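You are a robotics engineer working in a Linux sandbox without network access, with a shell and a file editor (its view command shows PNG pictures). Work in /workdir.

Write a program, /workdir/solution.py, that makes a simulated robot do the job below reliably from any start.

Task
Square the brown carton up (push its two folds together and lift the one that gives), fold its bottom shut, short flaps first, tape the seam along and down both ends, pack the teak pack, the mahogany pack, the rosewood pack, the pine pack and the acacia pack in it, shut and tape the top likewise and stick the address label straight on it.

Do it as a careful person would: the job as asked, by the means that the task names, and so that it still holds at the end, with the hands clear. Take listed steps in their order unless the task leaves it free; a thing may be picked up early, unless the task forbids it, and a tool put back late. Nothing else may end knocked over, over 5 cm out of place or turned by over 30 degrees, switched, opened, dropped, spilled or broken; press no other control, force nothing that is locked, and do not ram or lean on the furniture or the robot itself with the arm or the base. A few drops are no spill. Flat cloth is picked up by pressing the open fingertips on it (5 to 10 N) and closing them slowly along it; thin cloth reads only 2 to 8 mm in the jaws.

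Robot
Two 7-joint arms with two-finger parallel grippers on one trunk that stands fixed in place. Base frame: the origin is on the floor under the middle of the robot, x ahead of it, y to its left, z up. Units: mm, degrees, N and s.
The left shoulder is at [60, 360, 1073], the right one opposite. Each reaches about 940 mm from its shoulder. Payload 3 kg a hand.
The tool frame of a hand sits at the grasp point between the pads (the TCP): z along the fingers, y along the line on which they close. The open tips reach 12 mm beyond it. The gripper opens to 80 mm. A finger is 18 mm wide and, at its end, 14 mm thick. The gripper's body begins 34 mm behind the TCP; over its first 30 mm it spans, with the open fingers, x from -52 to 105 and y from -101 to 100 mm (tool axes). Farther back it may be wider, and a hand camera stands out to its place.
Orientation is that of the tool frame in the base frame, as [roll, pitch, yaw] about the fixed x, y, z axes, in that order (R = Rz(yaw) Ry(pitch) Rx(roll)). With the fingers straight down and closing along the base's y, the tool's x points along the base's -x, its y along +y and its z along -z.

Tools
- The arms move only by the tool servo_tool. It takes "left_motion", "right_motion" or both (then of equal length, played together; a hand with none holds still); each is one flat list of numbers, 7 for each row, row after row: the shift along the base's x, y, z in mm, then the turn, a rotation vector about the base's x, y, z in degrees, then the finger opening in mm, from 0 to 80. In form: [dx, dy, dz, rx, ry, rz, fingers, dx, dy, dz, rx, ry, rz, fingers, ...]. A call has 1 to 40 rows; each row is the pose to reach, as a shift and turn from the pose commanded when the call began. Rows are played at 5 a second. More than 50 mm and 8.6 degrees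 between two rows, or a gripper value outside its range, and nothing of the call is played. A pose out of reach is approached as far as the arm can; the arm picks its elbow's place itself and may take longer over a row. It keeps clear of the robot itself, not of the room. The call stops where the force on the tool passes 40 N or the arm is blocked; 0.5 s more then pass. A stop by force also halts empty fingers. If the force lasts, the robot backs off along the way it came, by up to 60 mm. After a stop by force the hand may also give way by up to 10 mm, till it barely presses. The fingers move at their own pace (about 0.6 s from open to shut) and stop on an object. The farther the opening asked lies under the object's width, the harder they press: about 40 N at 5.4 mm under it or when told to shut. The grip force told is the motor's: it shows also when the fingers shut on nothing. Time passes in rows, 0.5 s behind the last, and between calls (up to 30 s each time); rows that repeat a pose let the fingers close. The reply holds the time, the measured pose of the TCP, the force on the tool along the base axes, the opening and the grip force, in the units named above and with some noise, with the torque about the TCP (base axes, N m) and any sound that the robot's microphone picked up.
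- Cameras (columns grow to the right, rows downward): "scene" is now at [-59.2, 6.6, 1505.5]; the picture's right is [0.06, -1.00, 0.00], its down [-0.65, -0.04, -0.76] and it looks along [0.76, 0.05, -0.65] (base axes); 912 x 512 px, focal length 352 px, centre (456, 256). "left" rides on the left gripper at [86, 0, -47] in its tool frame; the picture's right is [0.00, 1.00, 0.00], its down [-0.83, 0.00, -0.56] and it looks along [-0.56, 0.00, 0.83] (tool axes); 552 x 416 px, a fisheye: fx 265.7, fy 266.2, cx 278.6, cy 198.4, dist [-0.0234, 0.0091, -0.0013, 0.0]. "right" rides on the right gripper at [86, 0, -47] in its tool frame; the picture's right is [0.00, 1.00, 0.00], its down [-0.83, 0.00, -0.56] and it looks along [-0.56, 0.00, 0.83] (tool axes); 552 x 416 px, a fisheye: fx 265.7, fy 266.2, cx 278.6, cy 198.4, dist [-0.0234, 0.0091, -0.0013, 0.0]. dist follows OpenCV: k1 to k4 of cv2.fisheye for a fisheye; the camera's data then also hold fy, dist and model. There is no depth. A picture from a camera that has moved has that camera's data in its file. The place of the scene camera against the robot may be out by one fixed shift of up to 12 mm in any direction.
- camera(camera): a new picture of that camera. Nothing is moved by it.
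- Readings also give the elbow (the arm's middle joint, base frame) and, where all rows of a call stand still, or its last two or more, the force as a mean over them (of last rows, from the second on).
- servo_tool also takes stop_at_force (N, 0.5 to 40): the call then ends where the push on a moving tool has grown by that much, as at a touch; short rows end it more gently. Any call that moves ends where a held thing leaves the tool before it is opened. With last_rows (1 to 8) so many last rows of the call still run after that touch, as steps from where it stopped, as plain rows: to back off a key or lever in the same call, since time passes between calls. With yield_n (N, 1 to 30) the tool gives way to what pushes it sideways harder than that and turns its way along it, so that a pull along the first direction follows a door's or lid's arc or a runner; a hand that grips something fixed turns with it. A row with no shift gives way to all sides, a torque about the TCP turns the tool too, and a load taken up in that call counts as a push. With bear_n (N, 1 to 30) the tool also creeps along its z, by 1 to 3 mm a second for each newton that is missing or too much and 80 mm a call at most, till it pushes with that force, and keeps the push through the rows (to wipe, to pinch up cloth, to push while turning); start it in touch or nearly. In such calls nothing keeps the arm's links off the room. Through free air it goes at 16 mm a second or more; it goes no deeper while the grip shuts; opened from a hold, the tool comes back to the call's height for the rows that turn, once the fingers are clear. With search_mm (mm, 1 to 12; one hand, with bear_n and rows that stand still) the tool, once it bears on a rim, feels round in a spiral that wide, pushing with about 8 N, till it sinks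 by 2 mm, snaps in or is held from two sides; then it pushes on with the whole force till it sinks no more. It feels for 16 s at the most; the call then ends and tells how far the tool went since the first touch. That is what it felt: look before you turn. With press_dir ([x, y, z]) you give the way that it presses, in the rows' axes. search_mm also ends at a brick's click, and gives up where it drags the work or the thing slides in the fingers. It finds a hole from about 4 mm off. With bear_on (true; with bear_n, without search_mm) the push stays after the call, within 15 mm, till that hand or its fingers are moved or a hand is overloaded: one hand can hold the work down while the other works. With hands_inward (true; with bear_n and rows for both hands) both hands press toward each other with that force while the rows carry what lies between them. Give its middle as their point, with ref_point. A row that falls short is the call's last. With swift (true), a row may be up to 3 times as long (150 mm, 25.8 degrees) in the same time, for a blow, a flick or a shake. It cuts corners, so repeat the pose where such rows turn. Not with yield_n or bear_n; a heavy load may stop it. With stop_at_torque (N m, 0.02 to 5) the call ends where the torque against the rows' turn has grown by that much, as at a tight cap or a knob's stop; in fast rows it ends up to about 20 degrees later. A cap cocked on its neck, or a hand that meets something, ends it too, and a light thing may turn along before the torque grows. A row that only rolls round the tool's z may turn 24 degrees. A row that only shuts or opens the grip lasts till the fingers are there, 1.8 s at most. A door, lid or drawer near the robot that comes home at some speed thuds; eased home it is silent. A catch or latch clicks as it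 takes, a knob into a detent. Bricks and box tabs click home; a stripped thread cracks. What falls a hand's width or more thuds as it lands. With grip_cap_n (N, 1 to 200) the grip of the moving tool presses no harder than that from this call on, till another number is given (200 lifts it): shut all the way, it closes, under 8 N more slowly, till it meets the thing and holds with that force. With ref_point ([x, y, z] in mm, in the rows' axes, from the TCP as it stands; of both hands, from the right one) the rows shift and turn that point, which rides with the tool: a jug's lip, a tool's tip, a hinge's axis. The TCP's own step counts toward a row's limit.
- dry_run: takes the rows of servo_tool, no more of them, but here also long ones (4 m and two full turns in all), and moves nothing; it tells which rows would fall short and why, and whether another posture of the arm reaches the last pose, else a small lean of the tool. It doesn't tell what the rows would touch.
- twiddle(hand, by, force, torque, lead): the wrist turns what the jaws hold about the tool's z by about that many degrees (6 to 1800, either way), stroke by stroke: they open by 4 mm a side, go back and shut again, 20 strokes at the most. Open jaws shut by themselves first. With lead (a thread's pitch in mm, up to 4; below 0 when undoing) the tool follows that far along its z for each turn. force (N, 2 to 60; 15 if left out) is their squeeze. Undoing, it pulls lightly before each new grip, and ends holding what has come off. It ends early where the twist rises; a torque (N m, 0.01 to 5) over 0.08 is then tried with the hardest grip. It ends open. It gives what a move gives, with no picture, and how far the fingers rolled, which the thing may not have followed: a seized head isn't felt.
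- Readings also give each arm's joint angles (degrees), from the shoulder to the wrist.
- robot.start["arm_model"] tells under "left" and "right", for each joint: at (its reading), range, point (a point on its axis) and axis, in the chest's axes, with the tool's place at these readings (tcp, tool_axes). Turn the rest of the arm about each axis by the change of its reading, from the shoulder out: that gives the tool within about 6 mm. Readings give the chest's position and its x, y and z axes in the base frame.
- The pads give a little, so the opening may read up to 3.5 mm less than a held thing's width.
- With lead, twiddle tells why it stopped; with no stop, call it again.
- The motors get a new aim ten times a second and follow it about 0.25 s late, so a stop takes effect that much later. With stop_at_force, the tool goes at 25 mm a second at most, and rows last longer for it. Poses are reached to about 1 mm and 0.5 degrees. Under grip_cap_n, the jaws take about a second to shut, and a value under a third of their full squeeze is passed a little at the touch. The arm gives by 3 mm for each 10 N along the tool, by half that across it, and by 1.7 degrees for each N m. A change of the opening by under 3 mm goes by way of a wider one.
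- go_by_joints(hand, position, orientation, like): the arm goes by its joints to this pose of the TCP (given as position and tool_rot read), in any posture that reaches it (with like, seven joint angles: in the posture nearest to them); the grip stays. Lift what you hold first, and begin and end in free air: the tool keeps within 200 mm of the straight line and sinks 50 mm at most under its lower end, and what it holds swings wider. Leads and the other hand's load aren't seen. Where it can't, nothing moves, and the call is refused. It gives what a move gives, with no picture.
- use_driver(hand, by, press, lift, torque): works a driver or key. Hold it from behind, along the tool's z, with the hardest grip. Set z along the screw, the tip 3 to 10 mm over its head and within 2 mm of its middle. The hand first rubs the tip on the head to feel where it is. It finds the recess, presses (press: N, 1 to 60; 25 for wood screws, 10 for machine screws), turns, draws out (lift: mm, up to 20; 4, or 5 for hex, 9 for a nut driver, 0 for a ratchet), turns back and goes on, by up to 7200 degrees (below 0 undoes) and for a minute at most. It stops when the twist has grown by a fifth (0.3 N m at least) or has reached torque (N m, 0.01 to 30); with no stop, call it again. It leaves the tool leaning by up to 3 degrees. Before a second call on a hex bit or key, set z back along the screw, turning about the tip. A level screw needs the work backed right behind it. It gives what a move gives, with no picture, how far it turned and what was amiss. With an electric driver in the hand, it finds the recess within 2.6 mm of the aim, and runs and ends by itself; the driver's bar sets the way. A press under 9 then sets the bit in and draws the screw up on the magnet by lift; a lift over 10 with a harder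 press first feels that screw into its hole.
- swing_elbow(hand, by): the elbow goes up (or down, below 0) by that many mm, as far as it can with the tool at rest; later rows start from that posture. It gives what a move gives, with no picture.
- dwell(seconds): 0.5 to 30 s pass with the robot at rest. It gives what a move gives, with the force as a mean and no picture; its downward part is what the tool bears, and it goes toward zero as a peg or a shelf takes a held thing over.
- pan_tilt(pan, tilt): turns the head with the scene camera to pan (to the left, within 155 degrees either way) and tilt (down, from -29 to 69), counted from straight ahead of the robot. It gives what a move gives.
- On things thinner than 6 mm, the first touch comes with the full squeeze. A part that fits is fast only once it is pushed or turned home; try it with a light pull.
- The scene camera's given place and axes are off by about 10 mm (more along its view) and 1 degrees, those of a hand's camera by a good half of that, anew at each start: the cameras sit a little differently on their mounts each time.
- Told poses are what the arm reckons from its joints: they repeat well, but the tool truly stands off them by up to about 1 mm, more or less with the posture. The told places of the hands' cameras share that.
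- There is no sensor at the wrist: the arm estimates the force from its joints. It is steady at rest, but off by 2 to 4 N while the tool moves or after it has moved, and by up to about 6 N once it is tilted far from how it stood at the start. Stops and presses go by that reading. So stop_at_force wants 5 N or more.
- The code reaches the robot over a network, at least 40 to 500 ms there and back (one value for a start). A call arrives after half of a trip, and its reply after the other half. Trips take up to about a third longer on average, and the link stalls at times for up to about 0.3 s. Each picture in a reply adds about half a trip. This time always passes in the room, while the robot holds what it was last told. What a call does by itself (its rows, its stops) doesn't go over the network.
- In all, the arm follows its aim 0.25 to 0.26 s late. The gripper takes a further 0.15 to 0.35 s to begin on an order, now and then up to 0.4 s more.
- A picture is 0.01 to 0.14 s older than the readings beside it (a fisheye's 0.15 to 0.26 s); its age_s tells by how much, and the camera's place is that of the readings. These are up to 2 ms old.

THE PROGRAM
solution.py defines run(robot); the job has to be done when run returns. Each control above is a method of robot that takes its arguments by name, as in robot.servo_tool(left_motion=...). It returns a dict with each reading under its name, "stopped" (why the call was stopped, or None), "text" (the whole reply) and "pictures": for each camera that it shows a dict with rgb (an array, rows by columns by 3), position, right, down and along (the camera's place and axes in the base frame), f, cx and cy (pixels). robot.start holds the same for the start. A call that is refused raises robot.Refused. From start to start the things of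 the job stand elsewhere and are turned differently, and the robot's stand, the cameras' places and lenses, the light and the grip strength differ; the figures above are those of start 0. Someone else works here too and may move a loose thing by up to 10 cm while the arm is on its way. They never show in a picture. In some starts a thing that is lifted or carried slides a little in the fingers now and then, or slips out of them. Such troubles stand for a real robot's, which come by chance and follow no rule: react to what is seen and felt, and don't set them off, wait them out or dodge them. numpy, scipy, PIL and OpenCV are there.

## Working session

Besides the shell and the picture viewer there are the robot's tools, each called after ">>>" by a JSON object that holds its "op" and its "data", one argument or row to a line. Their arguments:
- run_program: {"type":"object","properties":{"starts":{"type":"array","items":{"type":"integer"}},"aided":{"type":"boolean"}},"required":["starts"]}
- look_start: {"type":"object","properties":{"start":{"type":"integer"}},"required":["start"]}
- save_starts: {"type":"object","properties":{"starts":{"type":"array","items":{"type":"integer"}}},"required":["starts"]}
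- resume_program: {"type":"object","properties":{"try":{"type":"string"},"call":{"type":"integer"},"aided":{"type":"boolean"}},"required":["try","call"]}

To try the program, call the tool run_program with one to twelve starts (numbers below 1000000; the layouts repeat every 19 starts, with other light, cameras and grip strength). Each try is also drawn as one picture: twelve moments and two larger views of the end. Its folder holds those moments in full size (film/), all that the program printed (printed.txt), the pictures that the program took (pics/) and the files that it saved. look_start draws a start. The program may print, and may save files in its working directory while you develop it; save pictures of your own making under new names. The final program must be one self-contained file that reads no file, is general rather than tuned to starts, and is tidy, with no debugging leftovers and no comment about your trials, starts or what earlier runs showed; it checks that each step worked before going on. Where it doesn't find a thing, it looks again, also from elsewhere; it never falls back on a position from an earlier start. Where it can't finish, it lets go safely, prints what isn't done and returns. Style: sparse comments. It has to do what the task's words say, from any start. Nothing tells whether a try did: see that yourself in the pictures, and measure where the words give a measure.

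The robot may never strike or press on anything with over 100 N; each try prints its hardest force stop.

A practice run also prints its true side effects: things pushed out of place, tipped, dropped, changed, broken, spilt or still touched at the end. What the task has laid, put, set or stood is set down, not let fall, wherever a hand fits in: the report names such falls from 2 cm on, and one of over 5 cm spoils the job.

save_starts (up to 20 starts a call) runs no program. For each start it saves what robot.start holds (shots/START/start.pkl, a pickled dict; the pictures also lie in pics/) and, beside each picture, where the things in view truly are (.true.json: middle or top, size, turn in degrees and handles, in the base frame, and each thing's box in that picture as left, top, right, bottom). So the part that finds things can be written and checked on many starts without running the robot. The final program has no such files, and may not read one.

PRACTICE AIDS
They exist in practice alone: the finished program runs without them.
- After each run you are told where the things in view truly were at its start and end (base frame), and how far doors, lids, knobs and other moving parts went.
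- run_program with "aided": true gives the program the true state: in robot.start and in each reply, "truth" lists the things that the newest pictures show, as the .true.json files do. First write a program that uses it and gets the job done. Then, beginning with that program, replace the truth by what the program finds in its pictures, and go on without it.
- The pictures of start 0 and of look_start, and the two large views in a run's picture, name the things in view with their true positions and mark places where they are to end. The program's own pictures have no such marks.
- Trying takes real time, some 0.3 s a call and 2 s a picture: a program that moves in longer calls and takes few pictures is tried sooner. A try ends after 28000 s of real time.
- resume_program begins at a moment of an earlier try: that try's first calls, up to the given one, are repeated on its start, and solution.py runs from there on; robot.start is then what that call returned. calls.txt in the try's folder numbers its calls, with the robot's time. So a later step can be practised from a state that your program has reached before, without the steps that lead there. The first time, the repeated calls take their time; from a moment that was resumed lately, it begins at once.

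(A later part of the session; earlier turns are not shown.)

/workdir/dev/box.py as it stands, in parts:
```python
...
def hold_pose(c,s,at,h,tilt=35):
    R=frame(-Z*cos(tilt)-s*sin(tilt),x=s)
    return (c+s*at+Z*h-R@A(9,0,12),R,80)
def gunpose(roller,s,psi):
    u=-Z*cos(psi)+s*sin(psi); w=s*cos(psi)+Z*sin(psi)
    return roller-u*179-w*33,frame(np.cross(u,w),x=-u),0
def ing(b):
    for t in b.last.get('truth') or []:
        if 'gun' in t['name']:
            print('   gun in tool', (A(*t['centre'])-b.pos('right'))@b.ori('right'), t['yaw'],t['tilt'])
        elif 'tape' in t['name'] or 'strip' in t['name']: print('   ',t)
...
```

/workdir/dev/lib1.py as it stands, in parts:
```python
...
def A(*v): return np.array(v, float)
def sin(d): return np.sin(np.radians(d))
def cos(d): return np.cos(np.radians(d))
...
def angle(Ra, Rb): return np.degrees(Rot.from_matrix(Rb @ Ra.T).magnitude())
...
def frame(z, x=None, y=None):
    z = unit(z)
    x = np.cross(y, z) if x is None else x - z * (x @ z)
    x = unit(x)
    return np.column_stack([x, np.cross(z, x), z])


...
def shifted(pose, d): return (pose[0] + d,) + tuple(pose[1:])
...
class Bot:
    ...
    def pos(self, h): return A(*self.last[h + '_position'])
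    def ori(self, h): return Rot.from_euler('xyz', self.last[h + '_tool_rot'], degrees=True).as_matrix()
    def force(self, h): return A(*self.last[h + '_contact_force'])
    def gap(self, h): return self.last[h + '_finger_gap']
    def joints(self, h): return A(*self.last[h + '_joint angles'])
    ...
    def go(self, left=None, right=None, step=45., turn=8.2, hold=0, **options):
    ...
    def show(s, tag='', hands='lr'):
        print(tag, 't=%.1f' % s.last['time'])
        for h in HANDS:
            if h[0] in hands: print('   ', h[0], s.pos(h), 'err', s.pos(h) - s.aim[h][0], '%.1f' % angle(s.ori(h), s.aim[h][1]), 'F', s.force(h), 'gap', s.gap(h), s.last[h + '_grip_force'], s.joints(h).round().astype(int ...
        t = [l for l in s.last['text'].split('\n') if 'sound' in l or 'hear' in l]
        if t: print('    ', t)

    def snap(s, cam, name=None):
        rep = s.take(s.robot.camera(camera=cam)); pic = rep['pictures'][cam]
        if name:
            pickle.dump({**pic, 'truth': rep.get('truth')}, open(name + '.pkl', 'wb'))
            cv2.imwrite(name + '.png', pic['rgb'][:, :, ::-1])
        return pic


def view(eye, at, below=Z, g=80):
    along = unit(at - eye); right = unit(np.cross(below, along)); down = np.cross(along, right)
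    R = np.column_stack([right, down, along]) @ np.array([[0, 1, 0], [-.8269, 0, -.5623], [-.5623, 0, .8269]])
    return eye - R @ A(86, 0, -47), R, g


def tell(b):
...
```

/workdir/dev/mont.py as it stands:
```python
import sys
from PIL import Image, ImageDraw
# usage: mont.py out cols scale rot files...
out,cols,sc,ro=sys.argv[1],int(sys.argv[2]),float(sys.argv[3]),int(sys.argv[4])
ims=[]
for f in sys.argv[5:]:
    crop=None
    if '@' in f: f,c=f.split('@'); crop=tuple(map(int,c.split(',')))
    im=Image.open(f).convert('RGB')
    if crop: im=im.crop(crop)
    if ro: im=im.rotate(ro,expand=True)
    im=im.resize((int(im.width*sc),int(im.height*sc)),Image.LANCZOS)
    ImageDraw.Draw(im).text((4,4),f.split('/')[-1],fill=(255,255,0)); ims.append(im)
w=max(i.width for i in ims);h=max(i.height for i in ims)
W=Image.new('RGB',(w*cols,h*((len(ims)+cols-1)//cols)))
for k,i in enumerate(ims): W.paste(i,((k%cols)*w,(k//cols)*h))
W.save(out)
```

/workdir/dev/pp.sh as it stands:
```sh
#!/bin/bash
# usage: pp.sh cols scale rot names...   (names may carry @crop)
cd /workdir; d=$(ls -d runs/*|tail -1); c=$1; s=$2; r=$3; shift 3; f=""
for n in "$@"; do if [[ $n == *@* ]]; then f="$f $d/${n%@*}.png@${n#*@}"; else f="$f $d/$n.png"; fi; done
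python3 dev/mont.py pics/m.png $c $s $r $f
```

View /workdir/pics/m.png

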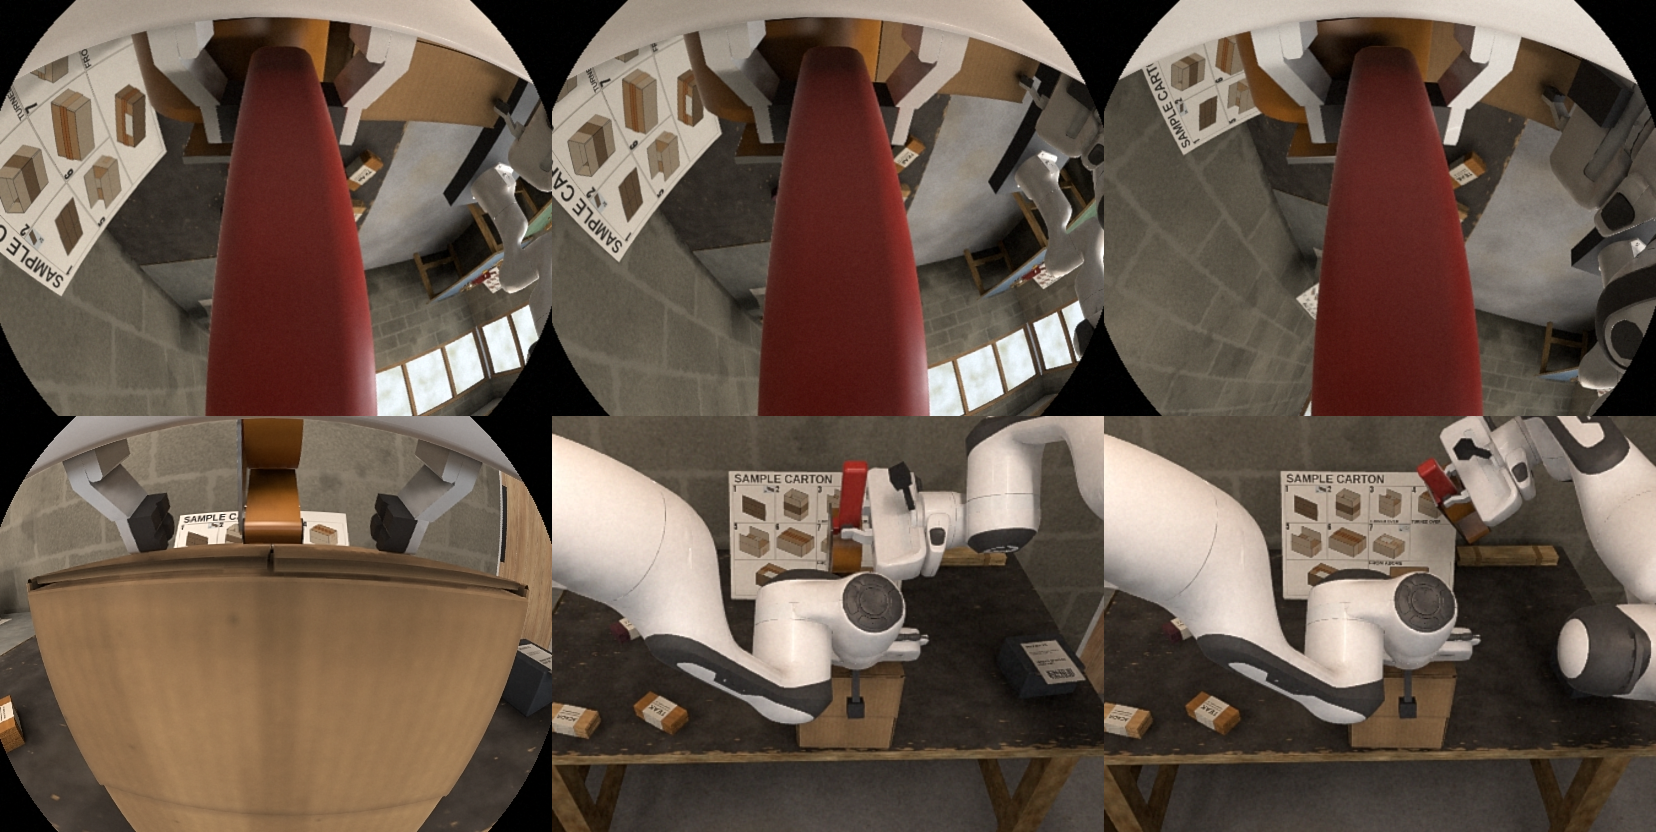

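View /workdir/runs/027_start10/film.png

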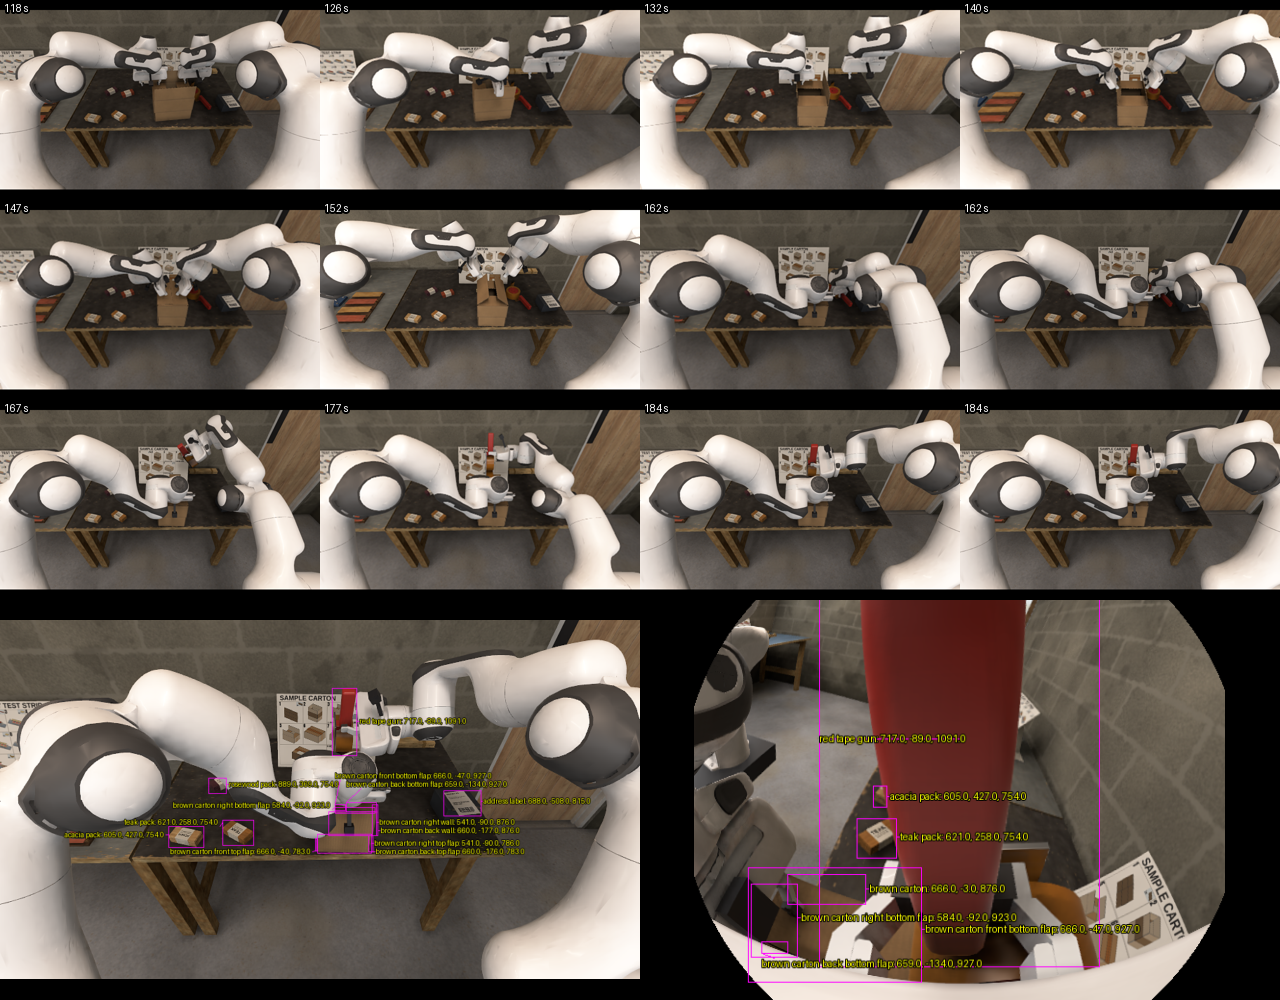

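```bash
cd /workdir/dev; tail -1 ../runs/027_start10/calls.txt
cat > e16.py <<'EOF'
def run(robot):
    b=Bot(robot)
    c=A(666,-90,928.3); s=-X
    b.aim['right']=gunpose(c+X*53.3+Z*10,s,-20)
    b.aim['right']=(b.pos('right')-A(-1.3,1.7,3.2),)+b.aim['right'][1:]
    b.go(right=[gunpose(c+Z*10+X*20,s,-20)],step=8,hold=1); b.show('mid'); 
    b.go(left=[hold_pose(c,s,105,30),hold_pose(c,s,150,60),shifted(hold_pose(c,s,150,60),A(0,200,0))],step=15); b.snap('scene','a'); tell(b); ing(b)
    b.go(left=view(A(860,60,1000),A(770,-90,900))); b.show('look'); b.snap('left','b'); b.snap('scene','c'); ing(b)
    b.go(left=view(A(660,80,980),A(660,-90,940))); b.show('look'); b.snap('left','d'); 
    print(b.last['truth'])
EOF
cat lib1.py box.py e16.py > ../solution.py
```

```text
110 183.7 s camera
```

>>> {"op": "resume_program", "data": {
  "try": "027_start10",
  "call": 110,
  "aided": true
}}

```text
start 10: the program ran to its end; ended at 198 s after 8 calls; force stops 0; side effects: sample gun is still touched; picture: runs/028_start10/film.png
truly, at the start (base frame, mm): brown carton middle [659.0, 54.0, 742.0], turned -85.0 degrees; teak pack middle [621.0, 258.0, 754.0], turned 57.0 degrees; brown carton inside top [615.0, 50.0, 828.0], turned -85.0 degrees; mahogany pack middle [859.0, 233.0, 754.0], turned 117.0 degrees; rosewood pack middle [889.0, 369.0, 754.0], turned 131.0 degrees; pine pack middle [882.0, -46.0, 754.0], turned 58.0 degrees; acacia pack middle [605.0, 427.0, 754.0], turned 75.0 degrees; address label middle [688.0, -508.0, 815.0], turned -82.0 degrees; brown carton back bottom flap middle [580.0, -123.0, 752.0], turned to 0.0 degrees (shut 90.0, open 0.0); brown carton right bottom flap middle [587.0, -158.0, 745.0], turned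 to -0.0 degrees (shut 90.0, open 0.0); brown carton back wall middle [673.0, -115.0, 752.0], turned to 178.0 degrees (shut 90.0, open 0.0); brown carton back top flap middle [767.0, -108.0, 752.0], turned to 0.0 degrees (shut 90.0, open 0.0); brown carton front bottom flap middle [566.0, 46.0, 742.0], turned to 0.0 degrees (shut 90.0, open 0.0); brown carton left bottom flap middle [567.0, 82.0, 749.0], turned to 0.0 degrees (shut 90.0, open 0.0); brown carton left wall middle [656.0, 89.0, 749.0], turned to 2.0 degrees (shut 90.0, open 0.0); red tape gun middle [807.0, -302.0, 769.0], turned 20.0 degrees
truly, at the end (base frame, mm): brown carton middle [666.0, -3.0, 876.0], turned -180.0 degrees; teak pack middle [621.0, 258.0, 754.0], turned 57.0 degrees; brown carton inside top [666.0, -89.0, 921.0], turned -180.0 degrees; mahogany pack middle [859.0, 233.0, 754.0], turned 117.0 degrees; rosewood pack middle [889.0, 369.0, 754.0], turned 131.0 degrees; pine pack middle [882.0, -46.0, 754.0], turned 58.0 degrees; acacia pack middle [605.0, 427.0, 754.0], turned 75.0 degrees; address label middle [688.0, -508.0, 815.0], turned -82.0 degrees; red tape gun middle [684.0, -89.0, 1091.0], turned 0.0 degrees; brown carton front bottom flap middle [666.0, -46.0, 927.0], turned to 90.3 degrees (shut 90.0, open 0.0); brown carton right bottom flap middle [584.0, -91.0, 923.0], turned to 90.0 degrees (shut 90.0, open 0.0); brown carton back bottom flap middle [659.0, -133.0, 927.0], turned to 90.3 degrees (shut 90.0, open 0.0); brown carton right wall middle [541.0, -89.0, 876.0], turned to 87.7 degrees (shut 90.0, open 0.0); brown carton back wall middle [659.0, -176.0, 876.0], turned to 92.3 degrees (shut 90.0, open 0.0); brown carton front top flap middle [666.0, -3.0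, 783.0], turned to 1.2 degrees (shut 90.0, open 0.0); brown carton right top flap middle [541.0, -89.0, 787.0], turned to -0.0 degrees (shut 90.0, open 0.0)
truly, parts that move: brown carton back bottom flap turns from 90 (shut) to 0 (open) degrees: 0 at the start, 0 to 90.3 on the way, 90.3 at the end; brown carton right bottom flap turns from 90 (shut) to 0 (open) degrees: -0 at the start, -0 to 90 on the way, 90 at the end; brown carton back wall turns from 90 (shut) to 0 (open) degrees: 178 at the start, 92.2 to 178 on the way, 92.3 at the end; brown carton back top flap turns from 90 (shut) to 0 (open) degrees: 0 at the start, 0 to 0.8 on the way, 0.4 at the end; brown carton front bottom flap turns from 90 (shut) to 0 (open) degrees: 0 at the start, 0 to 90.3 on the way, 90.3 at the end; brown carton left bottom flap turns from 90 (shut) to 0 (open) degrees: 0 at the start, 0 to 90 on the way, 90 at the end; brown carton left wall turns from 90 (shut) to 0 (open) degrees: 2 at the start, 2 to 87.8 on the way, 87.7 at the end; brown carton right wall turns from 90 (shut) to 0 (open) degrees: 87.8 at the start, 87.7 to 87.8 on the way, 87.7 at the end
.0]}, {'name': 'brown carton inside', 'top': [666.0, -89.0, 921.0], 'size': [228.0, 158.0], 'yaw': -180.0}, {'name': 'mahogany pack', 'centre': [859.0, 233.0, 754.0], 'size': [96.0, 46.0, 28.0], 'yaw': 117.0, 'tilt': 0, 'foot_top_z': [740.0, 768.0]}, {'name': 'rosewood pack', 'centre': [889.0, 369.0, 754.0], 'size': [96.0, 46.0, 28.0], 'yaw': 131.0, 'tilt': 0, 'foot_top_z': [740.0, 768.0]}, {'name': 'pine pack', 'centre': [882.0, -46.0, 754.0], 'size': [96.0, 46.0, 28.0], 'yaw': 58.0, 'tilt': 0, 'foot_top_z': [740.0, 768.0]}, {'name': 'acacia pack', 'centre': [605.0, 427.0, 754.0], 'size': [96.0, 46.0, 28.0], 'yaw':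 75.0, 'tilt': 0, 'foot_top_z': [740.0, 768.0]}, {'name': 'address label', 'centre': [688.0, -508.0, 815.0], 'size': [76.0, 114.0, 0.0], 'yaw': -82.0, 'tilt': 0, 'foot_top_z': [814.0, 816.0]}, {'name': 'red tape gun', 'centre': [684.0, -89.0, 1091.0], 'size': [307.0, 125.0, 58.0], 'yaw': 0.0, 'tilt': 90, 'foot_top_z': [925.0, 1256.0], 'handles': [[635.0, -89.0, 1172.0]]}, {'name': 'brown carton front bottom flap', 'centre': [666.0, -46.0, 927.0], 'handles': [[705.0, -80.0, 927.0]], 'moves': 'turns', 'axis': [1.0, 0.0, 0.0], 'pivot': [666.0, -3.0, 927.0], 'now': 90.3, 'shut_open': [90.0, 0.0]}, {'name': 'brown carton right bottom flap', 'centre': [584.0, -91.0, 923.0], 'handles': [[620.0, -65.0, 923.0]], 'moves': 'turns', 'axis': [0.04, 1.0, 0.0], 'pivot': [541.0, -89.0, 923.0], 'now': 90.0, 'shut_open': [90.0, 0.0]}, {'name': 'brown carton left bottom flap', 'centre': [741.0, -88.0, 923.0], 'handles': [[706.0, -114.0, 923.0]], 'moves': 'turns', 'axis': [-0.04, -1.0, 0.0], 'pivot': [785.0, -89.0, 923.0], 'now': 90.0, 'shut_open': [90.0, 0.0]}, {'name': 'brown carton back bottom flap', 'centre': [659.0, -133.0, 927.0], 'handles': [[620.0, -98.0, 927.0]], 'moves': 'turns', 'axis': [-1.0, 0.0, 0.0], 'pivot': [659.0, -176.0, 927.0], 'now': 90.3, 'shut_open': [90.0, 0.0]}, {'name': 'brown carton right wall', 'centre': [541.0, -89.0, 876.0], 'moves': 'turns', 'axis': [0.0, 0.0, 1.0], 'pivot': [546.0, -4.0, 876.0], 'now': 87.7, 'shut_open': [90.0, 0.0]}, {'name': 'brown carton back wall', 'centre': [659.0, -176.0, 876.0], 'moves': 'turns', 'axis': [0.0, 0.0, 1.0], 'pivot': [539.0, -174.0, 876.0], 'now': 92.3, 'shut_open': [90.0, 0.0]}, {'name': 'brown carton front top flap', 'centre': [666.0, -3.0, 783.0], 'handles': [[666.0, -4.0, 748.0]], 'moves': 'turns', 'axis': [-1.0, 0.0,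 0.0], 'pivot': [666.0, -3.0, 826.0], 'now': 1.2, 'shut_open': [90.0, 0.0]}]
```

```bash
cd /workdir; dev/pp.sh 2 1.5 180 b d
```

```text
(no output)
```

View /workdir/pics/m.png

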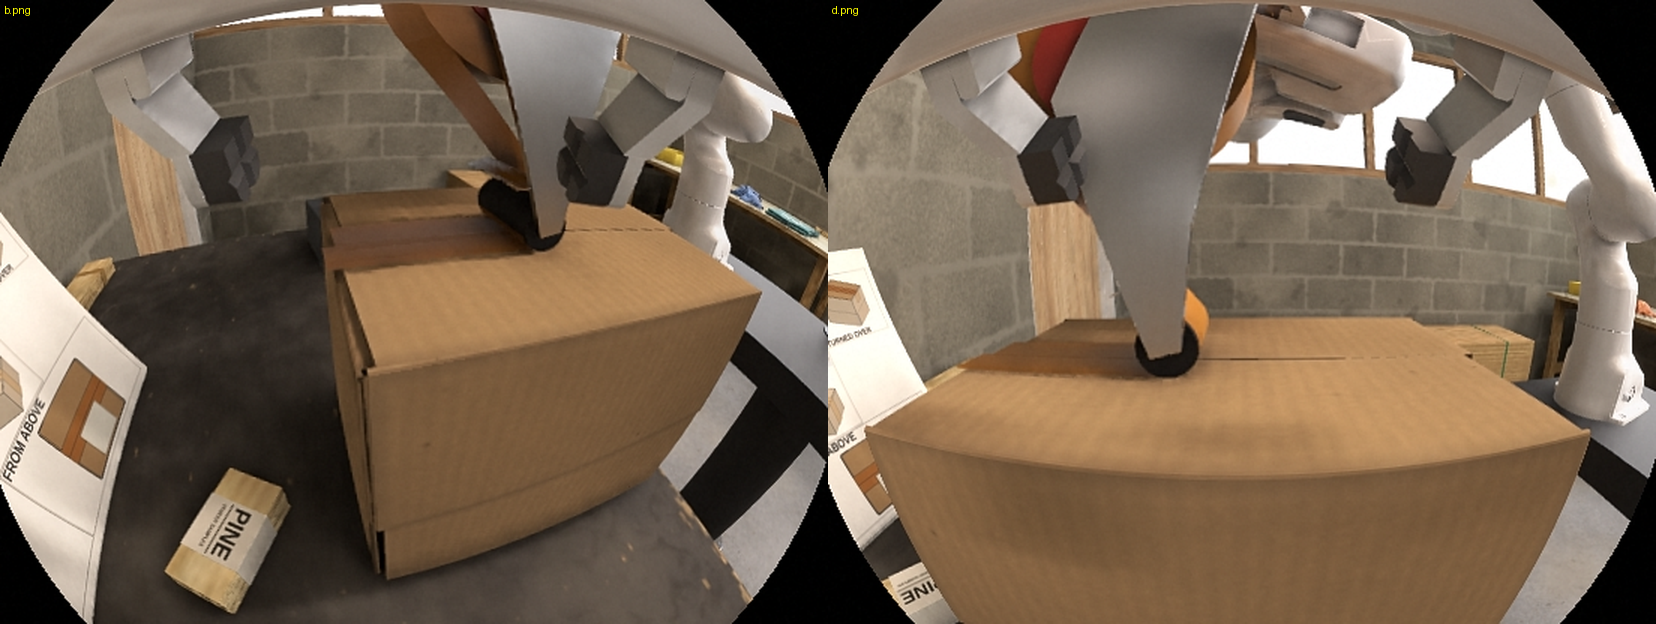

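```bash
cd /workdir; python3 - <<'EOF'
import cv2
i=cv2.rotate(cv2.imread('runs/028_start10/b.png'),cv2.ROTATE_180)[90:330,180:420]
cv2.imwrite('pics/m.png',cv2.resize(i,None,fx=4,fy=4,interpolation=cv2.INTER_CUBIC))
EOF
tail -3 runs/028_start10/calls.txt; head -12 runs/028_start10/printed.txt | cut -c1-250
```

```text
116 195.3 s camera
117 197.4 s servo_tool
118 197.6 s camera
mid t=185.7
    l [571.9 -90.4 943.4] err [-0.1  0.   0. ] 0.0 F [ 4.4  1.1 12.6] gap 79.0 0.0 [ 28  25  17 110 -64  33  93] [519.  44.  67.]
    r [ 654.9  -88.7 1120.7] err [-0.9  1.3  2.9] 0.5 F [-2.4 -0.3  9.2] gap 22.1 21.7 [-20  21  30 110  87  77  31] [522.  83.  52.]
     ['heard: rip']
    T: C [666.0, -2.0, 876.0] yaw -180.0 tilt 90; back B 90; front B 90; front T 1; in [666.0, -89.0, 921.0] -180.0; left B 90; right B 90
   gun in tool [-38.   16.9  -0.5] 1.0 90
  STOP short ['left hand out of reach, approached as far as the arm can: row 15 (row 15: the arm is stretched; short by 18.0 mm and 7.0 degrees)']
look t=194.8
    l [774.2  -7.1 989.8] err [0. 0. 0.] 0.0 F [ 1.3 -1.1  2.8] gap 80.1 0.1 [ 16  70  28  23  -6  88 -81] [719. 107. -79.]
    r [ 654.6  -88.6 1120.8] err [-1.2  1.4  3. ] 0.4 F [-2.5 -0.5 10.2] gap 22.1 22.1 [-20  21  30 110  87  77  31] [522.  84.  52.]
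   gun in tool [-38.1  17.2  -0.5] 1.0 90
look t=197.4
```

View /workdir/pics/m.png

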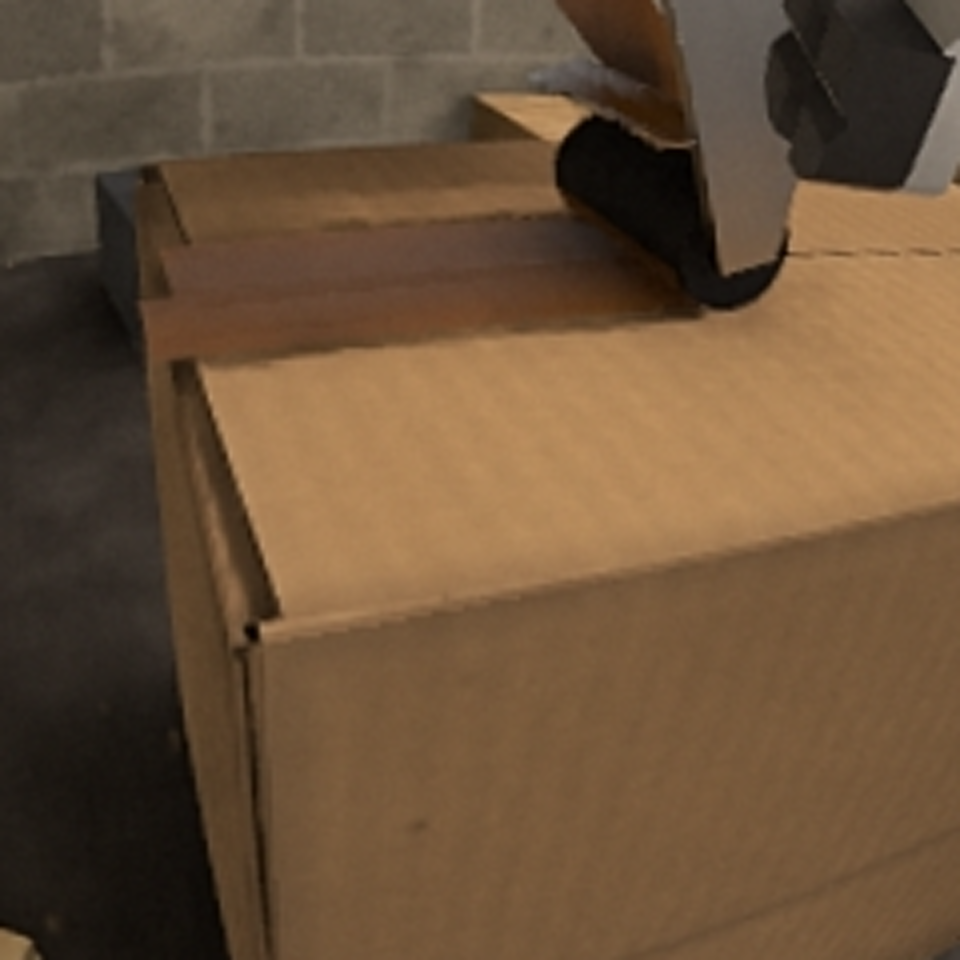

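```bash
cd /workdir/dev; sed -n 96,110p ../runs/027_start10/calls.txt | tr '\n' ';'
cat >> box.py <<'EOF'
def ft(b,tag,h='right'):
    print(tag,'t=%.1f'%b.last['time'],b.pos(h),'err',b.pos(h)-b.aim[h][0],'%.1f'%angle(b.ori(h),b.aim[h][1]),'F',b.force(h),'T',[round(x,2) for x in b.last[h+'_torque']],'gap',b.gap(h),b.last[h+'_grip_force'],b.joints(h).round().astype(int),[l for l in b.last['text'].split('\n') if 'heard' in l])
EOF
cat > e17.py <<'EOF'
def run(robot):
    b=Bot(robot)
    c=A(666,-90,928.3); s=-X
    far=A(799.75,-90,928.3)
    b.go(right=[gunpose(far+X*40+Z*10,s,0),gunpose(far+X*10-Z*70,s,0)],hold=1); ft(b,'near')
    z=-70
    for pre in (0,1.5,3,4.5,6,8):
        b.go(right=[gunpose(far-X*pre+Z*z,s,0)],step=4,hold=2); ft(b,'pre %.1f'%pre)
        z+=8
        b.go(right=[gunpose(far-X*pre+Z*z,s,0)],step=8,hold=2); ft(b,'   up'); b.snap('right'); ing(b)
    b.go(right=[gunpose(far-X*pre-Z*5,s,0)],step=8,hold=2); ft(b,'   up'); b.snap('right'); ing(b)
    E=far-X*13
    b.go(right=[gunpose(E+(X*cos(a)+Z*sin(a))*(7+a/30),s,-a/9) for a in (0,20,45,70,90)]+[gunpose(c+Z*10+X*20,s,-15)],step=10,hold=1); ft(b,'top'); b.snap('right'); ing(b)
EOF
cat lib1.py box.py e17.py > ../solution.py
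```

```text
96 155.8 s servo_tool;97 157.6 s servo_tool;98 159.5 s servo_tool;99 162.2 s servo_tool;100 162.4 s camera;101 166.9 s servo_tool;102 167.1 s camera;103 174.2 s servo_tool;104 174.4 s camera;105 176.8 s servo_tool;106 177.0 s camera;107 183.0 s servo_tool;108 183.2 s camera;109 183.4 s camera;110 183.7 s camera;
```

>>> {"op": "resume_program", "data": {
  "try": "027_start10",
  "call": 102,
  "aided": true
}}

```text
start 10: the program ran to its end; ended at 197 s after 23 calls; force stops 0; side effects: sample carton back bottom is still touched; sample carton front bottom is still touched; sample gun is still touched; picture: runs/029_start10/film.png
truly, at the start (base frame, mm): brown carton middle [659.0, 54.0, 742.0], turned -85.0 degrees; teak pack middle [621.0, 258.0, 754.0], turned 57.0 degrees; brown carton inside top [615.0, 50.0, 828.0], turned -85.0 degrees; mahogany pack middle [859.0, 233.0, 754.0], turned 117.0 degrees; rosewood pack middle [889.0, 369.0, 754.0], turned 131.0 degrees; pine pack middle [882.0, -46.0, 754.0], turned 58.0 degrees; acacia pack middle [605.0, 427.0, 754.0], turned 75.0 degrees; address label middle [688.0, -508.0, 815.0], turned -82.0 degrees; brown carton back bottom flap middle [580.0, -123.0, 752.0], turned to 0.0 degrees (shut 90.0, open 0.0); brown carton right bottom flap middle [587.0, -158.0, 745.0], turned to -0.0 degrees (shut 90.0, open 0.0); brown carton back wall middle [673.0, -115.0, 752.0], turned to 178.0 degrees (shut 90.0, open 0.0); brown carton back top flap middle [767.0, -108.0, 752.0], turned to 0.0 degrees (shut 90.0, open 0.0); brown carton front bottom flap middle [566.0, 46.0, 742.0], turned to 0.0 degrees (shut 90.0, open 0.0); brown carton left bottom flap middle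 [567.0, 82.0, 749.0], turned to 0.0 degrees (shut 90.0, open 0.0); brown carton left wall middle [656.0, 89.0, 749.0], turned to 2.0 degrees (shut 90.0, open 0.0); red tape gun middle [807.0, -302.0, 769.0], turned 20.0 degrees
truly, at the end (base frame, mm): brown carton middle [666.0, -3.0, 876.0], turned -180.0 degrees; teak pack middle [621.0, 258.0, 754.0], turned 57.0 degrees; rosewood pack middle [889.0, 369.0, 754.0], turned 131.0 degrees; pine pack middle [882.0, -46.0, 754.0], turned 58.0 degrees; acacia pack middle [605.0, 427.0, 754.0], turned 75.0 degrees; address label middle [688.0, -508.0, 815.0], turned -82.0 degrees; brown carton right bottom flap middle [584.0, -92.0, 923.0], turned to 90.0 degrees (shut 90.0, open 0.0); red tape gun middle [698.0, -90.0, 1090.0], turned 0.0 degrees; brown carton right wall middle [541.0, -90.0, 876.0], turned to 87.7 degrees (shut 90.0, open 0.0); brown carton back bottom flap middle [659.0, -134.0, 927.0], turned to 90.3 degrees (shut 90.0, open 0.0); brown carton front bottom flap middle [666.0, -47.0, 927.0], turned to 90.3 degrees (shut 90.0, open 0.0); brown carton back wall middle [659.0, -177.0, 876.0], turned to 92.3 degrees (shut 90.0, open 0.0); brown carton right top flap middle [541.0, -90.0, 786.0], turned to -0.0 degrees (shut 90.0, open 0.0); brown carton left bottom flap middle [741.0, -89.0, 923.0], turned to 90.0 degrees (shut 90.0, open 0.0); brown carton back top flap middle [659.0, -176.0, 783.0], turned to 1.0 degrees (shut 90.0, open 0.0); brown carton front top flap middle [666.0, -4.0, 783.0], turned to 0.6 degrees (shut 90.0, open 0.0)
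truly, parts that move: brown carton back bottom flap turns from 90 (shut) to 0 (open) degrees: 0 at the start, 0 to 90.3 on the way, 90.3 at the end; brown carton right bottom flap turns from 90 (shut) to 0 (open) degrees: -0 at the start, -0 to 90 on the way, 90 at the end; brown carton back wall turns from 90 (shut) to 0 (open) degrees: 178 at the start, 92.2 to 178 on the way, 92.3 at the end; brown carton back top flap turns from 90 (shut) to 0 (open) degrees: 0 at the start, 0 to 1.3 on the way, 1 at the end; brown carton front bottom flap turns from 90 (shut) to 0 (open) degrees: 0 at the start, 0 to 90.3 on the way, 90.3 at the end; brown carton left bottom flap turns from 90 (shut) to 0 (open) degrees: 0 at the start, 0 to 90 on the way, 90 at the end; brown carton left wall turns from 90 (shut) to 0 (open) degrees: 2 at the start, 2 to 87.8 on the way, 87.7 at the end; brown carton right wall turns from 90 (shut) to 0 (open) degrees: 87.8 at the start, 87.7 to 87.8 on the way, 87.7 at the end
.0 t=174.5 [ 832.5  -90.1 1036.8] err [-0.2 -0.1 -0.5] 0.3 F [-1.1  0.4  0. ] T [-0.77, -0.04, -0.09] gap 22.1 22.0 [-15  66  41  57  58  70  68] []
   up t=175.8 [ 832.6  -89.9 1044.7] err [-0.1  0.1 -0.6] 0.3 F [-4.  -3.1 -1.7] T [-0.51, -0.1, -0.56] gap 22.1 22.6 [-15  65  42  57  58  70  69] []
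   gun in tool [-38.7  17.4  -1.1] 155.0 90
pre 1.5 t=177.3 [ 831.1  -90.5 1044.6] err [-0.1 -0.5 -0.7] 0.2 F [-1.2  0.   1.1] T [-0.75, -0.36, -0.27] gap 22.1 21.4 [-15  65  42  58  58  70  68] []
   up t=178.6 [ 831.7  -90.7 1052.9] err [ 0.5 -0.7 -0.4] 0.1 F [-0.3 -0.3 -0.4] T [-0.59, -0.1, -0.35] gap 22.1 21.8 [-15  64  42  58  58  70  69] []
   gun in tool [-38.9  17.3  -0.3] 42.0 90
pre 3.0 t=180.2 [ 830.   -90.4 1052.2] err [ 0.2 -0.4 -1.1] 0.5 F [-1.6 -2.3  1.4] T [-0.87, -0.34, -0.42] gap 22.1 22.4 [-16  64  42  59  58  70  68] []
   up t=181.4 [ 829.9  -90.5 1060.1] err [ 0.1 -0.5 -1.2] 0.5 F [-0.3 -2.1 -1.1] T [-0.57, -0.32, -0.4] gap 22.1 22.6 [-16  63  42  59  58  70  68] []
   gun in tool [-38.2  16.8  -0.5] 7.0 90
pre 4.5 t=183.0 [ 828.6  -90.8 1060.1] err [ 0.4 -0.8 -1.2] 0.7 F [ 0.8 -1.4 -0.9] T [-0.56, -0.39, -0.22] gap 22.1 22.8 [-16  63  42  60  58  70  68] []
   up t=184.3 [ 828.6  -90.7 1069. ] err [ 0.4 -0.7 -0.3] 0.6 F [1.8 0.2 1. ] T [-0.77, -0.46, -0.28] gap 22.1 22.5 [-16  62  42  60  58  70  69] []
   gun in tool [-39.2  18.   -1.3] 5.0 90
pre 6.0 t=185.8 [ 826.9  -90.4 1069. ] err [ 0.1 -0.4 -0.3] 0.7 F [1.6 0.7 0.9] T [-0.77, -0.49, -0.15] gap 22.1 21.9 [-16  62  42  61  59  69  68] ['heard: rip']
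   up t=187.1 [ 827.2  -90.2 1076.4] err [ 0.5 -0.2 -0.9] 0.6 F [ 0.6 -1.3 -3.6] T [-0.27, -0.43, -0.27] gap 22.1 21.9 [-16  61  42  60  59  69  69] []
   gun in tool [-38.6  17.4  -0.8] 3.0 90
pre 8.0 t=188.7 [ 825.7  -90.5 1077.1] err [ 1.  -0.5 -0.2] 0.7 F [ 1.  -0.8 -0.8] T [-0.46, -0.52, -0.34] gap 22.1 22.0 [-17  61  42  61  59  69  69] ['heard: rip']
   up t=190.0 [ 825.2  -91.3 1084.8] err [ 0.5 -1.3 -0.5] 0.7 F [ 2.6 -0.9 -0.3] T [-0.6, -0.5, 0.0] gap 22.1 22.0 [-17  60  43  61  59  69  69] []
   gun in tool [-38.   18.3  -0.6] 2.0 90
   up t=191.9 [ 825.1  -90.3 1102.2] err [ 0.4 -0.3 -0.1] 0.7 F [-0.1 -0.7 -1.7] T [-0.62, -0.52, -0.57] gap 22.4 21.7 [-17  59  43  61  59  69  71] []
   gun in tool [-38.4  18.4  -0.7] 2.0 90
top t=197.1 [ 670.3  -89.5 1123.2] err [-1.2  0.5  3.5] 0.2 F [-2.2  0.4 12. ] T [-0.71, -0.04, -0.19] gap 22.1 22.1 [-39  31  55 107  76  66  39] ['heard: rip, rip']
   gun in tool [-39.3  18.   -0.5] 0.0 90
```

```bash
cd /workdir; cat $(ls -d runs/*|tail -1)/printed.txt | cut -c1-220
```

```text
  STOP short ['right hand out of reach, approached as far as the arm can: row 4 (row 4: the arm is stretched; short by 15.0 mm and 7.0 degrees)']
near t=168.8 [ 859.5 -144.8 1103.7] err [0. 0. 0.] 0.0 F [-2.1 -0.7 -2.5] T [-0.24, 0.02, -0.33] gap 22.1 22.5 [-3 69 19 24 52 84 68] []
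pre 0.0 t=174.5 [ 832.5  -90.1 1036.8] err [-0.2 -0.1 -0.5] 0.3 F [-1.1  0.4  0. ] T [-0.77, -0.04, -0.09] gap 22.1 22.0 [-15  66  41  57  58  70  68] []
   up t=175.8 [ 832.6  -89.9 1044.7] err [-0.1  0.1 -0.6] 0.3 F [-4.  -3.1 -1.7] T [-0.51, -0.1, -0.56] gap 22.1 22.6 [-15  65  42  57  58  70  69] []
   gun in tool [-38.7  17.4  -1.1] 155.0 90
pre 1.5 t=177.3 [ 831.1  -90.5 1044.6] err [-0.1 -0.5 -0.7] 0.2 F [-1.2  0.   1.1] T [-0.75, -0.36, -0.27] gap 22.1 21.4 [-15  65  42  58  58  70  68] []
   up t=178.6 [ 831.7  -90.7 1052.9] err [ 0.5 -0.7 -0.4] 0.1 F [-0.3 -0.3 -0.4] T [-0.59, -0.1, -0.35] gap 22.1 21.8 [-15  64  42  58  58  70  69] []
   gun in tool [-38.9  17.3  -0.3] 42.0 90
pre 3.0 t=180.2 [ 830.   -90.4 1052.2] err [ 0.2 -0.4 -1.1] 0.5 F [-1.6 -2.3  1.4] T [-0.87, -0.34, -0.42] gap 22.1 22.4 [-16  64  42  59  58  70  68] []
   up t=181.4 [ 829.9  -90.5 1060.1] err [ 0.1 -0.5 -1.2] 0.5 F [-0.3 -2.1 -1.1] T [-0.57, -0.32, -0.4] gap 22.1 22.6 [-16  63  42  59  58  70  68] []
   gun in tool [-38.2  16.8  -0.5] 7.0 90
pre 4.5 t=183.0 [ 828.6  -90.8 1060.1] err [ 0.4 -0.8 -1.2] 0.7 F [ 0.8 -1.4 -0.9] T [-0.56, -0.39, -0.22] gap 22.1 22.8 [-16  63  42  60  58  70  68] []
   up t=184.3 [ 828.6  -90.7 1069. ] err [ 0.4 -0.7 -0.3] 0.6 F [1.8 0.2 1. ] T [-0.77, -0.46, -0.28] gap 22.1 22.5 [-16  62  42  60  58  70  69] []
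   gun in tool [-39.2  18.   -1.3] 5.0 90
pre 6.0 t=185.8 [ 826.9  -90.4 1069. ] err [ 0.1 -0.4 -0.3] 0.7 F [1.6 0.7 0.9] T [-0.77, -0.49, -0.15] gap 22.1 21.9 [-16  62  42  61  59  69  68] ['heard: rip']
   up t=187.1 [ 827.2  -90.2 1076.4] err [ 0.5 -0.2 -0.9] 0.6 F [ 0.6 -1.3 -3.6] T [-0.27, -0.43, -0.27] gap 22.1 21.9 [-16  61  42  60  59  69  69] []
   gun in tool [-38.6  17.4  -0.8] 3.0 90
pre 8.0 t=188.7 [ 825.7  -90.5 1077.1] err [ 1.  -0.5 -0.2] 0.7 F [ 1.  -0.8 -0.8] T [-0.46, -0.52, -0.34] gap 22.1 22.0 [-17  61  42  61  59  69  69] ['heard: rip']
   up t=190.0 [ 825.2  -91.3 1084.8] err [ 0.5 -1.3 -0.5] 0.7 F [ 2.6 -0.9 -0.3] T [-0.6, -0.5, 0.0] gap 22.1 22.0 [-17  60  43  61  59  69  69] []
   gun in tool [-38.   18.3  -0.6] 2.0 90
   up t=191.9 [ 825.1  -90.3 1102.2] err [ 0.4 -0.3 -0.1] 0.7 F [-0.1 -0.7 -1.7] T [-0.62, -0.52, -0.57] gap 22.4 21.7 [-17  59  43  61  59  69  71] []
   gun in tool [-38.4  18.4  -0.7] 2.0 90
top t=197.1 [ 670.3  -89.5 1123.2] err [-1.2  0.5  3.5] 0.2 F [-2.2  0.4 12. ] T [-0.71, -0.04, -0.19] gap 22.1 22.1 [-39  31  55 107  76  66  39] ['heard: rip, rip']
   gun in tool [-39.3  18.   -0.5] 0.0 90
```

```bash
cd /workdir/dev; tail -1 ../runs/029_start10/calls.txt
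cat >> box.py <<'EOF'
def side_hold(c,n,h,tilt=40,off=58,g=60):
    R=frame(-Z*cos(tilt)-n*sin(tilt),x=n)
    return (c+n*off+Z*h-R@A(9,0,12),R,g)
EOF
cat > e18.py <<'EOF'
def run(robot):
    b=Bot(robot)
    c=A(666,-90,928.3); s=-X
    b.aim['right']=gunpose(c+Z*10+X*20,s,-15); b.aim['left']=hold_pose(c,s,95,-6)
    c2=c+X*30
    b.go(left=[hold_pose(c,s,95,0),hold_pose(c,s,105,30),shifted(hold_pose(c,s,115,50),A(0,170,0)),shifted(side_hold(c2,Y,50),Y*80),side_hold(c2,Y,10)],step=30)
    b.go(left=side_hold(c2,Y,-6),step=6,hold=1); b.show('side'); b.snap('scene','a'); tell(b)
    E=A(541-1.75,-90,928.3)
    b.go(right=[gunpose(E+Z*10+X*5,s,-45)],step=12,hold=1); ft(b,'edge'); b.snap('scene','b'); tell(b); ing(b)
    b.go(right=[gunpose(E+(Z*cos(a)+s*sin(a))*(10-a/45),s,-45-a*30/90) for a in (0,22,45,68,90)],step=8,hold=1); ft(b,'round'); b.snap('scene'); tell(b); ing(b)
    b.go(right=[gunpose(E+s*8-Z*65,s,-75)],step=10,hold=1); ft(b,'down'); b.snap('scene','c'); tell(b); ing(b)
    for psi in (-55,-45,-40,-35,-30,-25,-20):
        out=max(13,27.9*-cos(psi+90+69))
        b.go(right=[gunpose(E+s*(out-5)-Z*65,s,psi)],step=10,turn=4,hold=1); ft(b,psi); b.snap('scene','p%d'%-psi); ing(b)
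    b.go(right=[gunpose(E+s*60-Z*65,s,psi)],step=5,hold=1); ft(b,'away'); b.snap('scene','d'); tell(b); ing(b)
EOF
cat lib1.py box.py e18.py > ../solution.py
```

```text
125 197.3 s camera
```

>>> {"op": "resume_program", "data": {
  "try": "029_start10",
  "call": 125,
  "aided": true
}}

```text
start 10: the program ran to its end; ended at 233 s after 25 calls; force stops 0; side effects: sample carton front bottom is still touched; sample gun is still touched; picture: runs/030_start10/film.png
truly, at the start (base frame, mm): brown carton middle [659.0, 54.0, 742.0], turned -85.0 degrees; teak pack middle [621.0, 258.0, 754.0], turned 57.0 degrees; brown carton inside top [615.0, 50.0, 828.0], turned -85.0 degrees; mahogany pack middle [859.0, 233.0, 754.0], turned 117.0 degrees; rosewood pack middle [889.0, 369.0, 754.0], turned 131.0 degrees; pine pack middle [882.0, -46.0, 754.0], turned 58.0 degrees; acacia pack middle [605.0, 427.0, 754.0], turned 75.0 degrees; address label middle [688.0, -508.0, 815.0], turned -82.0 degrees; brown carton back bottom flap middle [580.0, -123.0, 752.0], turned to 0.0 degrees (shut 90.0, open 0.0); brown carton right bottom flap middle [587.0, -158.0, 745.0], turned to -0.0 degrees (shut 90.0, open 0.0); brown carton back wall middle [673.0, -115.0, 752.0], turned to 178.0 degrees (shut 90.0, open 0.0); brown carton back top flap middle [767.0, -108.0, 752.0], turned to 0.0 degrees (shut 90.0, open 0.0); brown carton front bottom flap middle [566.0, 46.0, 742.0], turned to 0.0 degrees (shut 90.0, open 0.0); brown carton left bottom flap middle [567.0, 82.0, 749.0], turned to 0.0 degrees (shut 90.0, open 0.0); brown carton left wall middle [656.0, 89.0, 749.0], turned to 2.0 degrees (shut 90.0, open 0.0); red tape gun middle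 [807.0, -302.0, 769.0], turned 20.0 degrees
truly, at the end (base frame, mm): brown carton middle [676.0, -1.0, 876.0], turned -173.0 degrees; teak pack middle [621.0, 258.0, 754.0], turned 57.0 degrees; brown carton inside top [687.0, -87.0, 921.0], turned -173.0 degrees; mahogany pack middle [859.0, 233.0, 754.0], turned 117.0 degrees; rosewood pack middle [889.0, 369.0, 754.0], turned 131.0 degrees; acacia pack middle [605.0, 427.0, 754.0], turned 75.0 degrees; address label middle [688.0, -508.0, 815.0], turned -82.0 degrees; brown carton front bottom flap middle [681.0, -43.0, 927.0], turned to 90.3 degrees (shut 90.0, open 0.0); red tape gun middle [477.0, -91.0, 1009.0], turned 5.0 degrees; brown carton back bottom flap middle [686.0, -131.0, 927.0], turned to 90.2 degrees (shut 90.0, open 0.0); brown carton right bottom flap middle [606.0, -99.0, 923.0], turned to 90.0 degrees (shut 90.0, open 0.0); brown carton back wall middle [692.0, -174.0, 876.0], turned to 92.2 degrees (shut 90.0, open 0.0); brown carton front top flap middle [676.0, 0.0, 783.0], turned to -1.0 degrees (shut 90.0, open 0.0); brown carton right wall middle [563.0, -103.0, 876.0], turned to 87.8 degrees (shut 90.0, open 0.0); brown carton right top flap middle [563.0, -102.0, 786.0], turned to -0.0 degrees (shut 90.0, open 0.0); leaflet middle [1095.0, -57.0, 873.0], turned -92.0 degrees
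truly, parts that move: brown carton back bottom flap turns from 90 (shut) to 0 (open) degrees: 0 at the start, 0 to 90.3 on the way, 90.2 at the end; brown carton right bottom flap turns from 90 (shut) to 0 (open) degrees: -0 at the start, -0 to 90 on the way, 90 at the end; brown carton back wall turns from 90 (shut) to 0 (open) degrees: 178 at the start, 92.2 to 178 on the way, 92.2 at the end; brown carton back top flap turns from 90 (shut) to 0 (open) degrees: 0 at the start, 0 to 1.3 on the way, 1 at the end; brown carton front bottom flap turns from 90 (shut) to 0 (open) degrees: 0 at the start, 0 to 90.3 on the way, 90.3 at the end; brown carton left bottom flap turns from 90 (shut) to 0 (open) degrees: 0 at the start, 0 to 90 on the way, 90 at the end; brown carton left wall turns from 90 (shut) to 0 (open) degrees: 2 at the start, 2 to 87.7 on the way, 87.7 at the end; brown carton right wall turns from 90 (shut) to 0 (open) degrees: 87.7 at the start, 87.7 to 87.8 on the way, 87.8 at the end
.6 22.1 [-52 -23  60 152 108 101  -2] ['heard: rip, rip, rip, rip']
    T: C [666.0, -4.0, 876.0] yaw -180.0 tilt 90; back B 90; back T 1; front B 90; right B 90
   gun in tool [-38.7  17.9  -1.5] 0.0 90
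round t=214.1 [ 364.1  -89.7 1006. ] err [-2.8  0.3 -0.5] 0.5 F [-8.6 -0.4  6. ] T [-0.57, -0.34, -0.09] gap 22.4 22.7 [-54 -22  68 164 110 102 -46] []
    T: C [667.0, -4.0, 876.0] yaw -180.0 tilt 90; back B 90; front B 90; front T 0; in [667.0, -90.0, 921.0] -180.0; right B 90
   gun in tool [-38.5  18.4  -1.6] 0.0 89
down t=216.7 [361.9 -90.3 942.4] err [-5.  -0.3  0.9] 3.1 F [-18.8  -4.   13.8] T [-0.9, -2.08, -0.66] gap 29.6 22.0 [-95 -16 110 161 109 100 -61] []
    T: C [672.0, 0.0, 876.0] yaw -176.0 tilt 90; back B 90; front B 90; in [678.0, -87.0, 921.0] -176.0; right B 90
   gun in tool [-29.8  28.4  -0.3] 1.0 91
-55 t=219.3 [403.8 -90.6 992.1] err [ 0.3 -0.6 -0.9] 0.2 F [-2.   0.8 -0.2] T [-0.76, 0.36, -0.24] gap 25.2 22.5 [-89   1 100 156 100  84 -31] ['heard: snap']
   gun in tool [-40.8  10.2  -1.3] 3.0 92
-45 t=221.5 [ 427.2  -90.2 1013.7] err [-0.8 -0.2  0.5] 0.4 F [-2.7 -0.5 -0.8] T [-0.58, 0.29, -0.31] gap 25.2 22.3 [-89   5 100 152  97  80 -17] []
   gun in tool [-41.3   9.6   0.2] 4.0 92
-40 t=223.3 [ 440.8  -90.3 1021.6] err [-0.1 -0.3 -0. ] 0.6 F [-1.9  0.9 -0.7] T [-0.79, 0.32, -0.27] gap 25.2 22.8 [-88   4  99 150  97  81 -10] []
   gun in tool [-41.5  10.   -0.7] 4.0 92
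-35 t=225.0 [ 452.9  -90.6 1028.1] err [-0.1 -0.6 -0.8] 0.5 F [-1.9 -0.5  0.5] T [-0.67, 0.25, -0.14] gap 25.2 21.9 [-86   0  97 148  98  85  -4] []
   gun in tool [-41.4  10.3  -0.4] 5.0 92
-30 t=226.6 [ 465.6  -90.1 1034.3] err [-0.2 -0.1 -0.5] 0.4 F [-4.2 -0.5 -0.3] T [-0.57, 0.31, -0.33] gap 24.2 22.4 [-91  -5 100 146 100  89   3] []
   gun in tool [-41.4  11.4   0. ] 6.0 92
-25 t=228.3 [ 478.5  -90.3 1038.9] err [-0.6 -0.3 -0.6] 0.5 F [-2.4 -0.6  0.6] T [-0.85, 0.34, -0.12] gap 23.7 22.0 [-93  -9 102 144 102  92  10] []
   gun in tool [-42.2  13.1  -0.7] 7.0 92
-20 t=229.9 [ 490.7  -88.9 1043.7] err [-2.3  1.1  0.9] 0.9 F [-12.8  -0.1  10.4] T [-0.93, 0.71, -0.26] gap 23.4 21.9 [-96 -12 104 142 103  95  17] []
   gun in tool [-41.4  13.4  -1.3] 6.0 92
away t=232.9 [ 449.2  -89.9 1042.8] err [0.2 0.1 0. ] 0.5 F [-3.9 -1.7 -0.3] T [-0.7, 0.39, -0.3] gap 22.9 22.5 [-92  12 104 149  94  74  12] []
    T: C [676.0, -1.0, 876.0] yaw -173.0 tilt 90; back B 90; front B 90; front T -1; in [687.0, -87.0, 921.0] -173.0; right B 90
   gun in tool [-41.2  14.8  -1. ] 5.0 91
```

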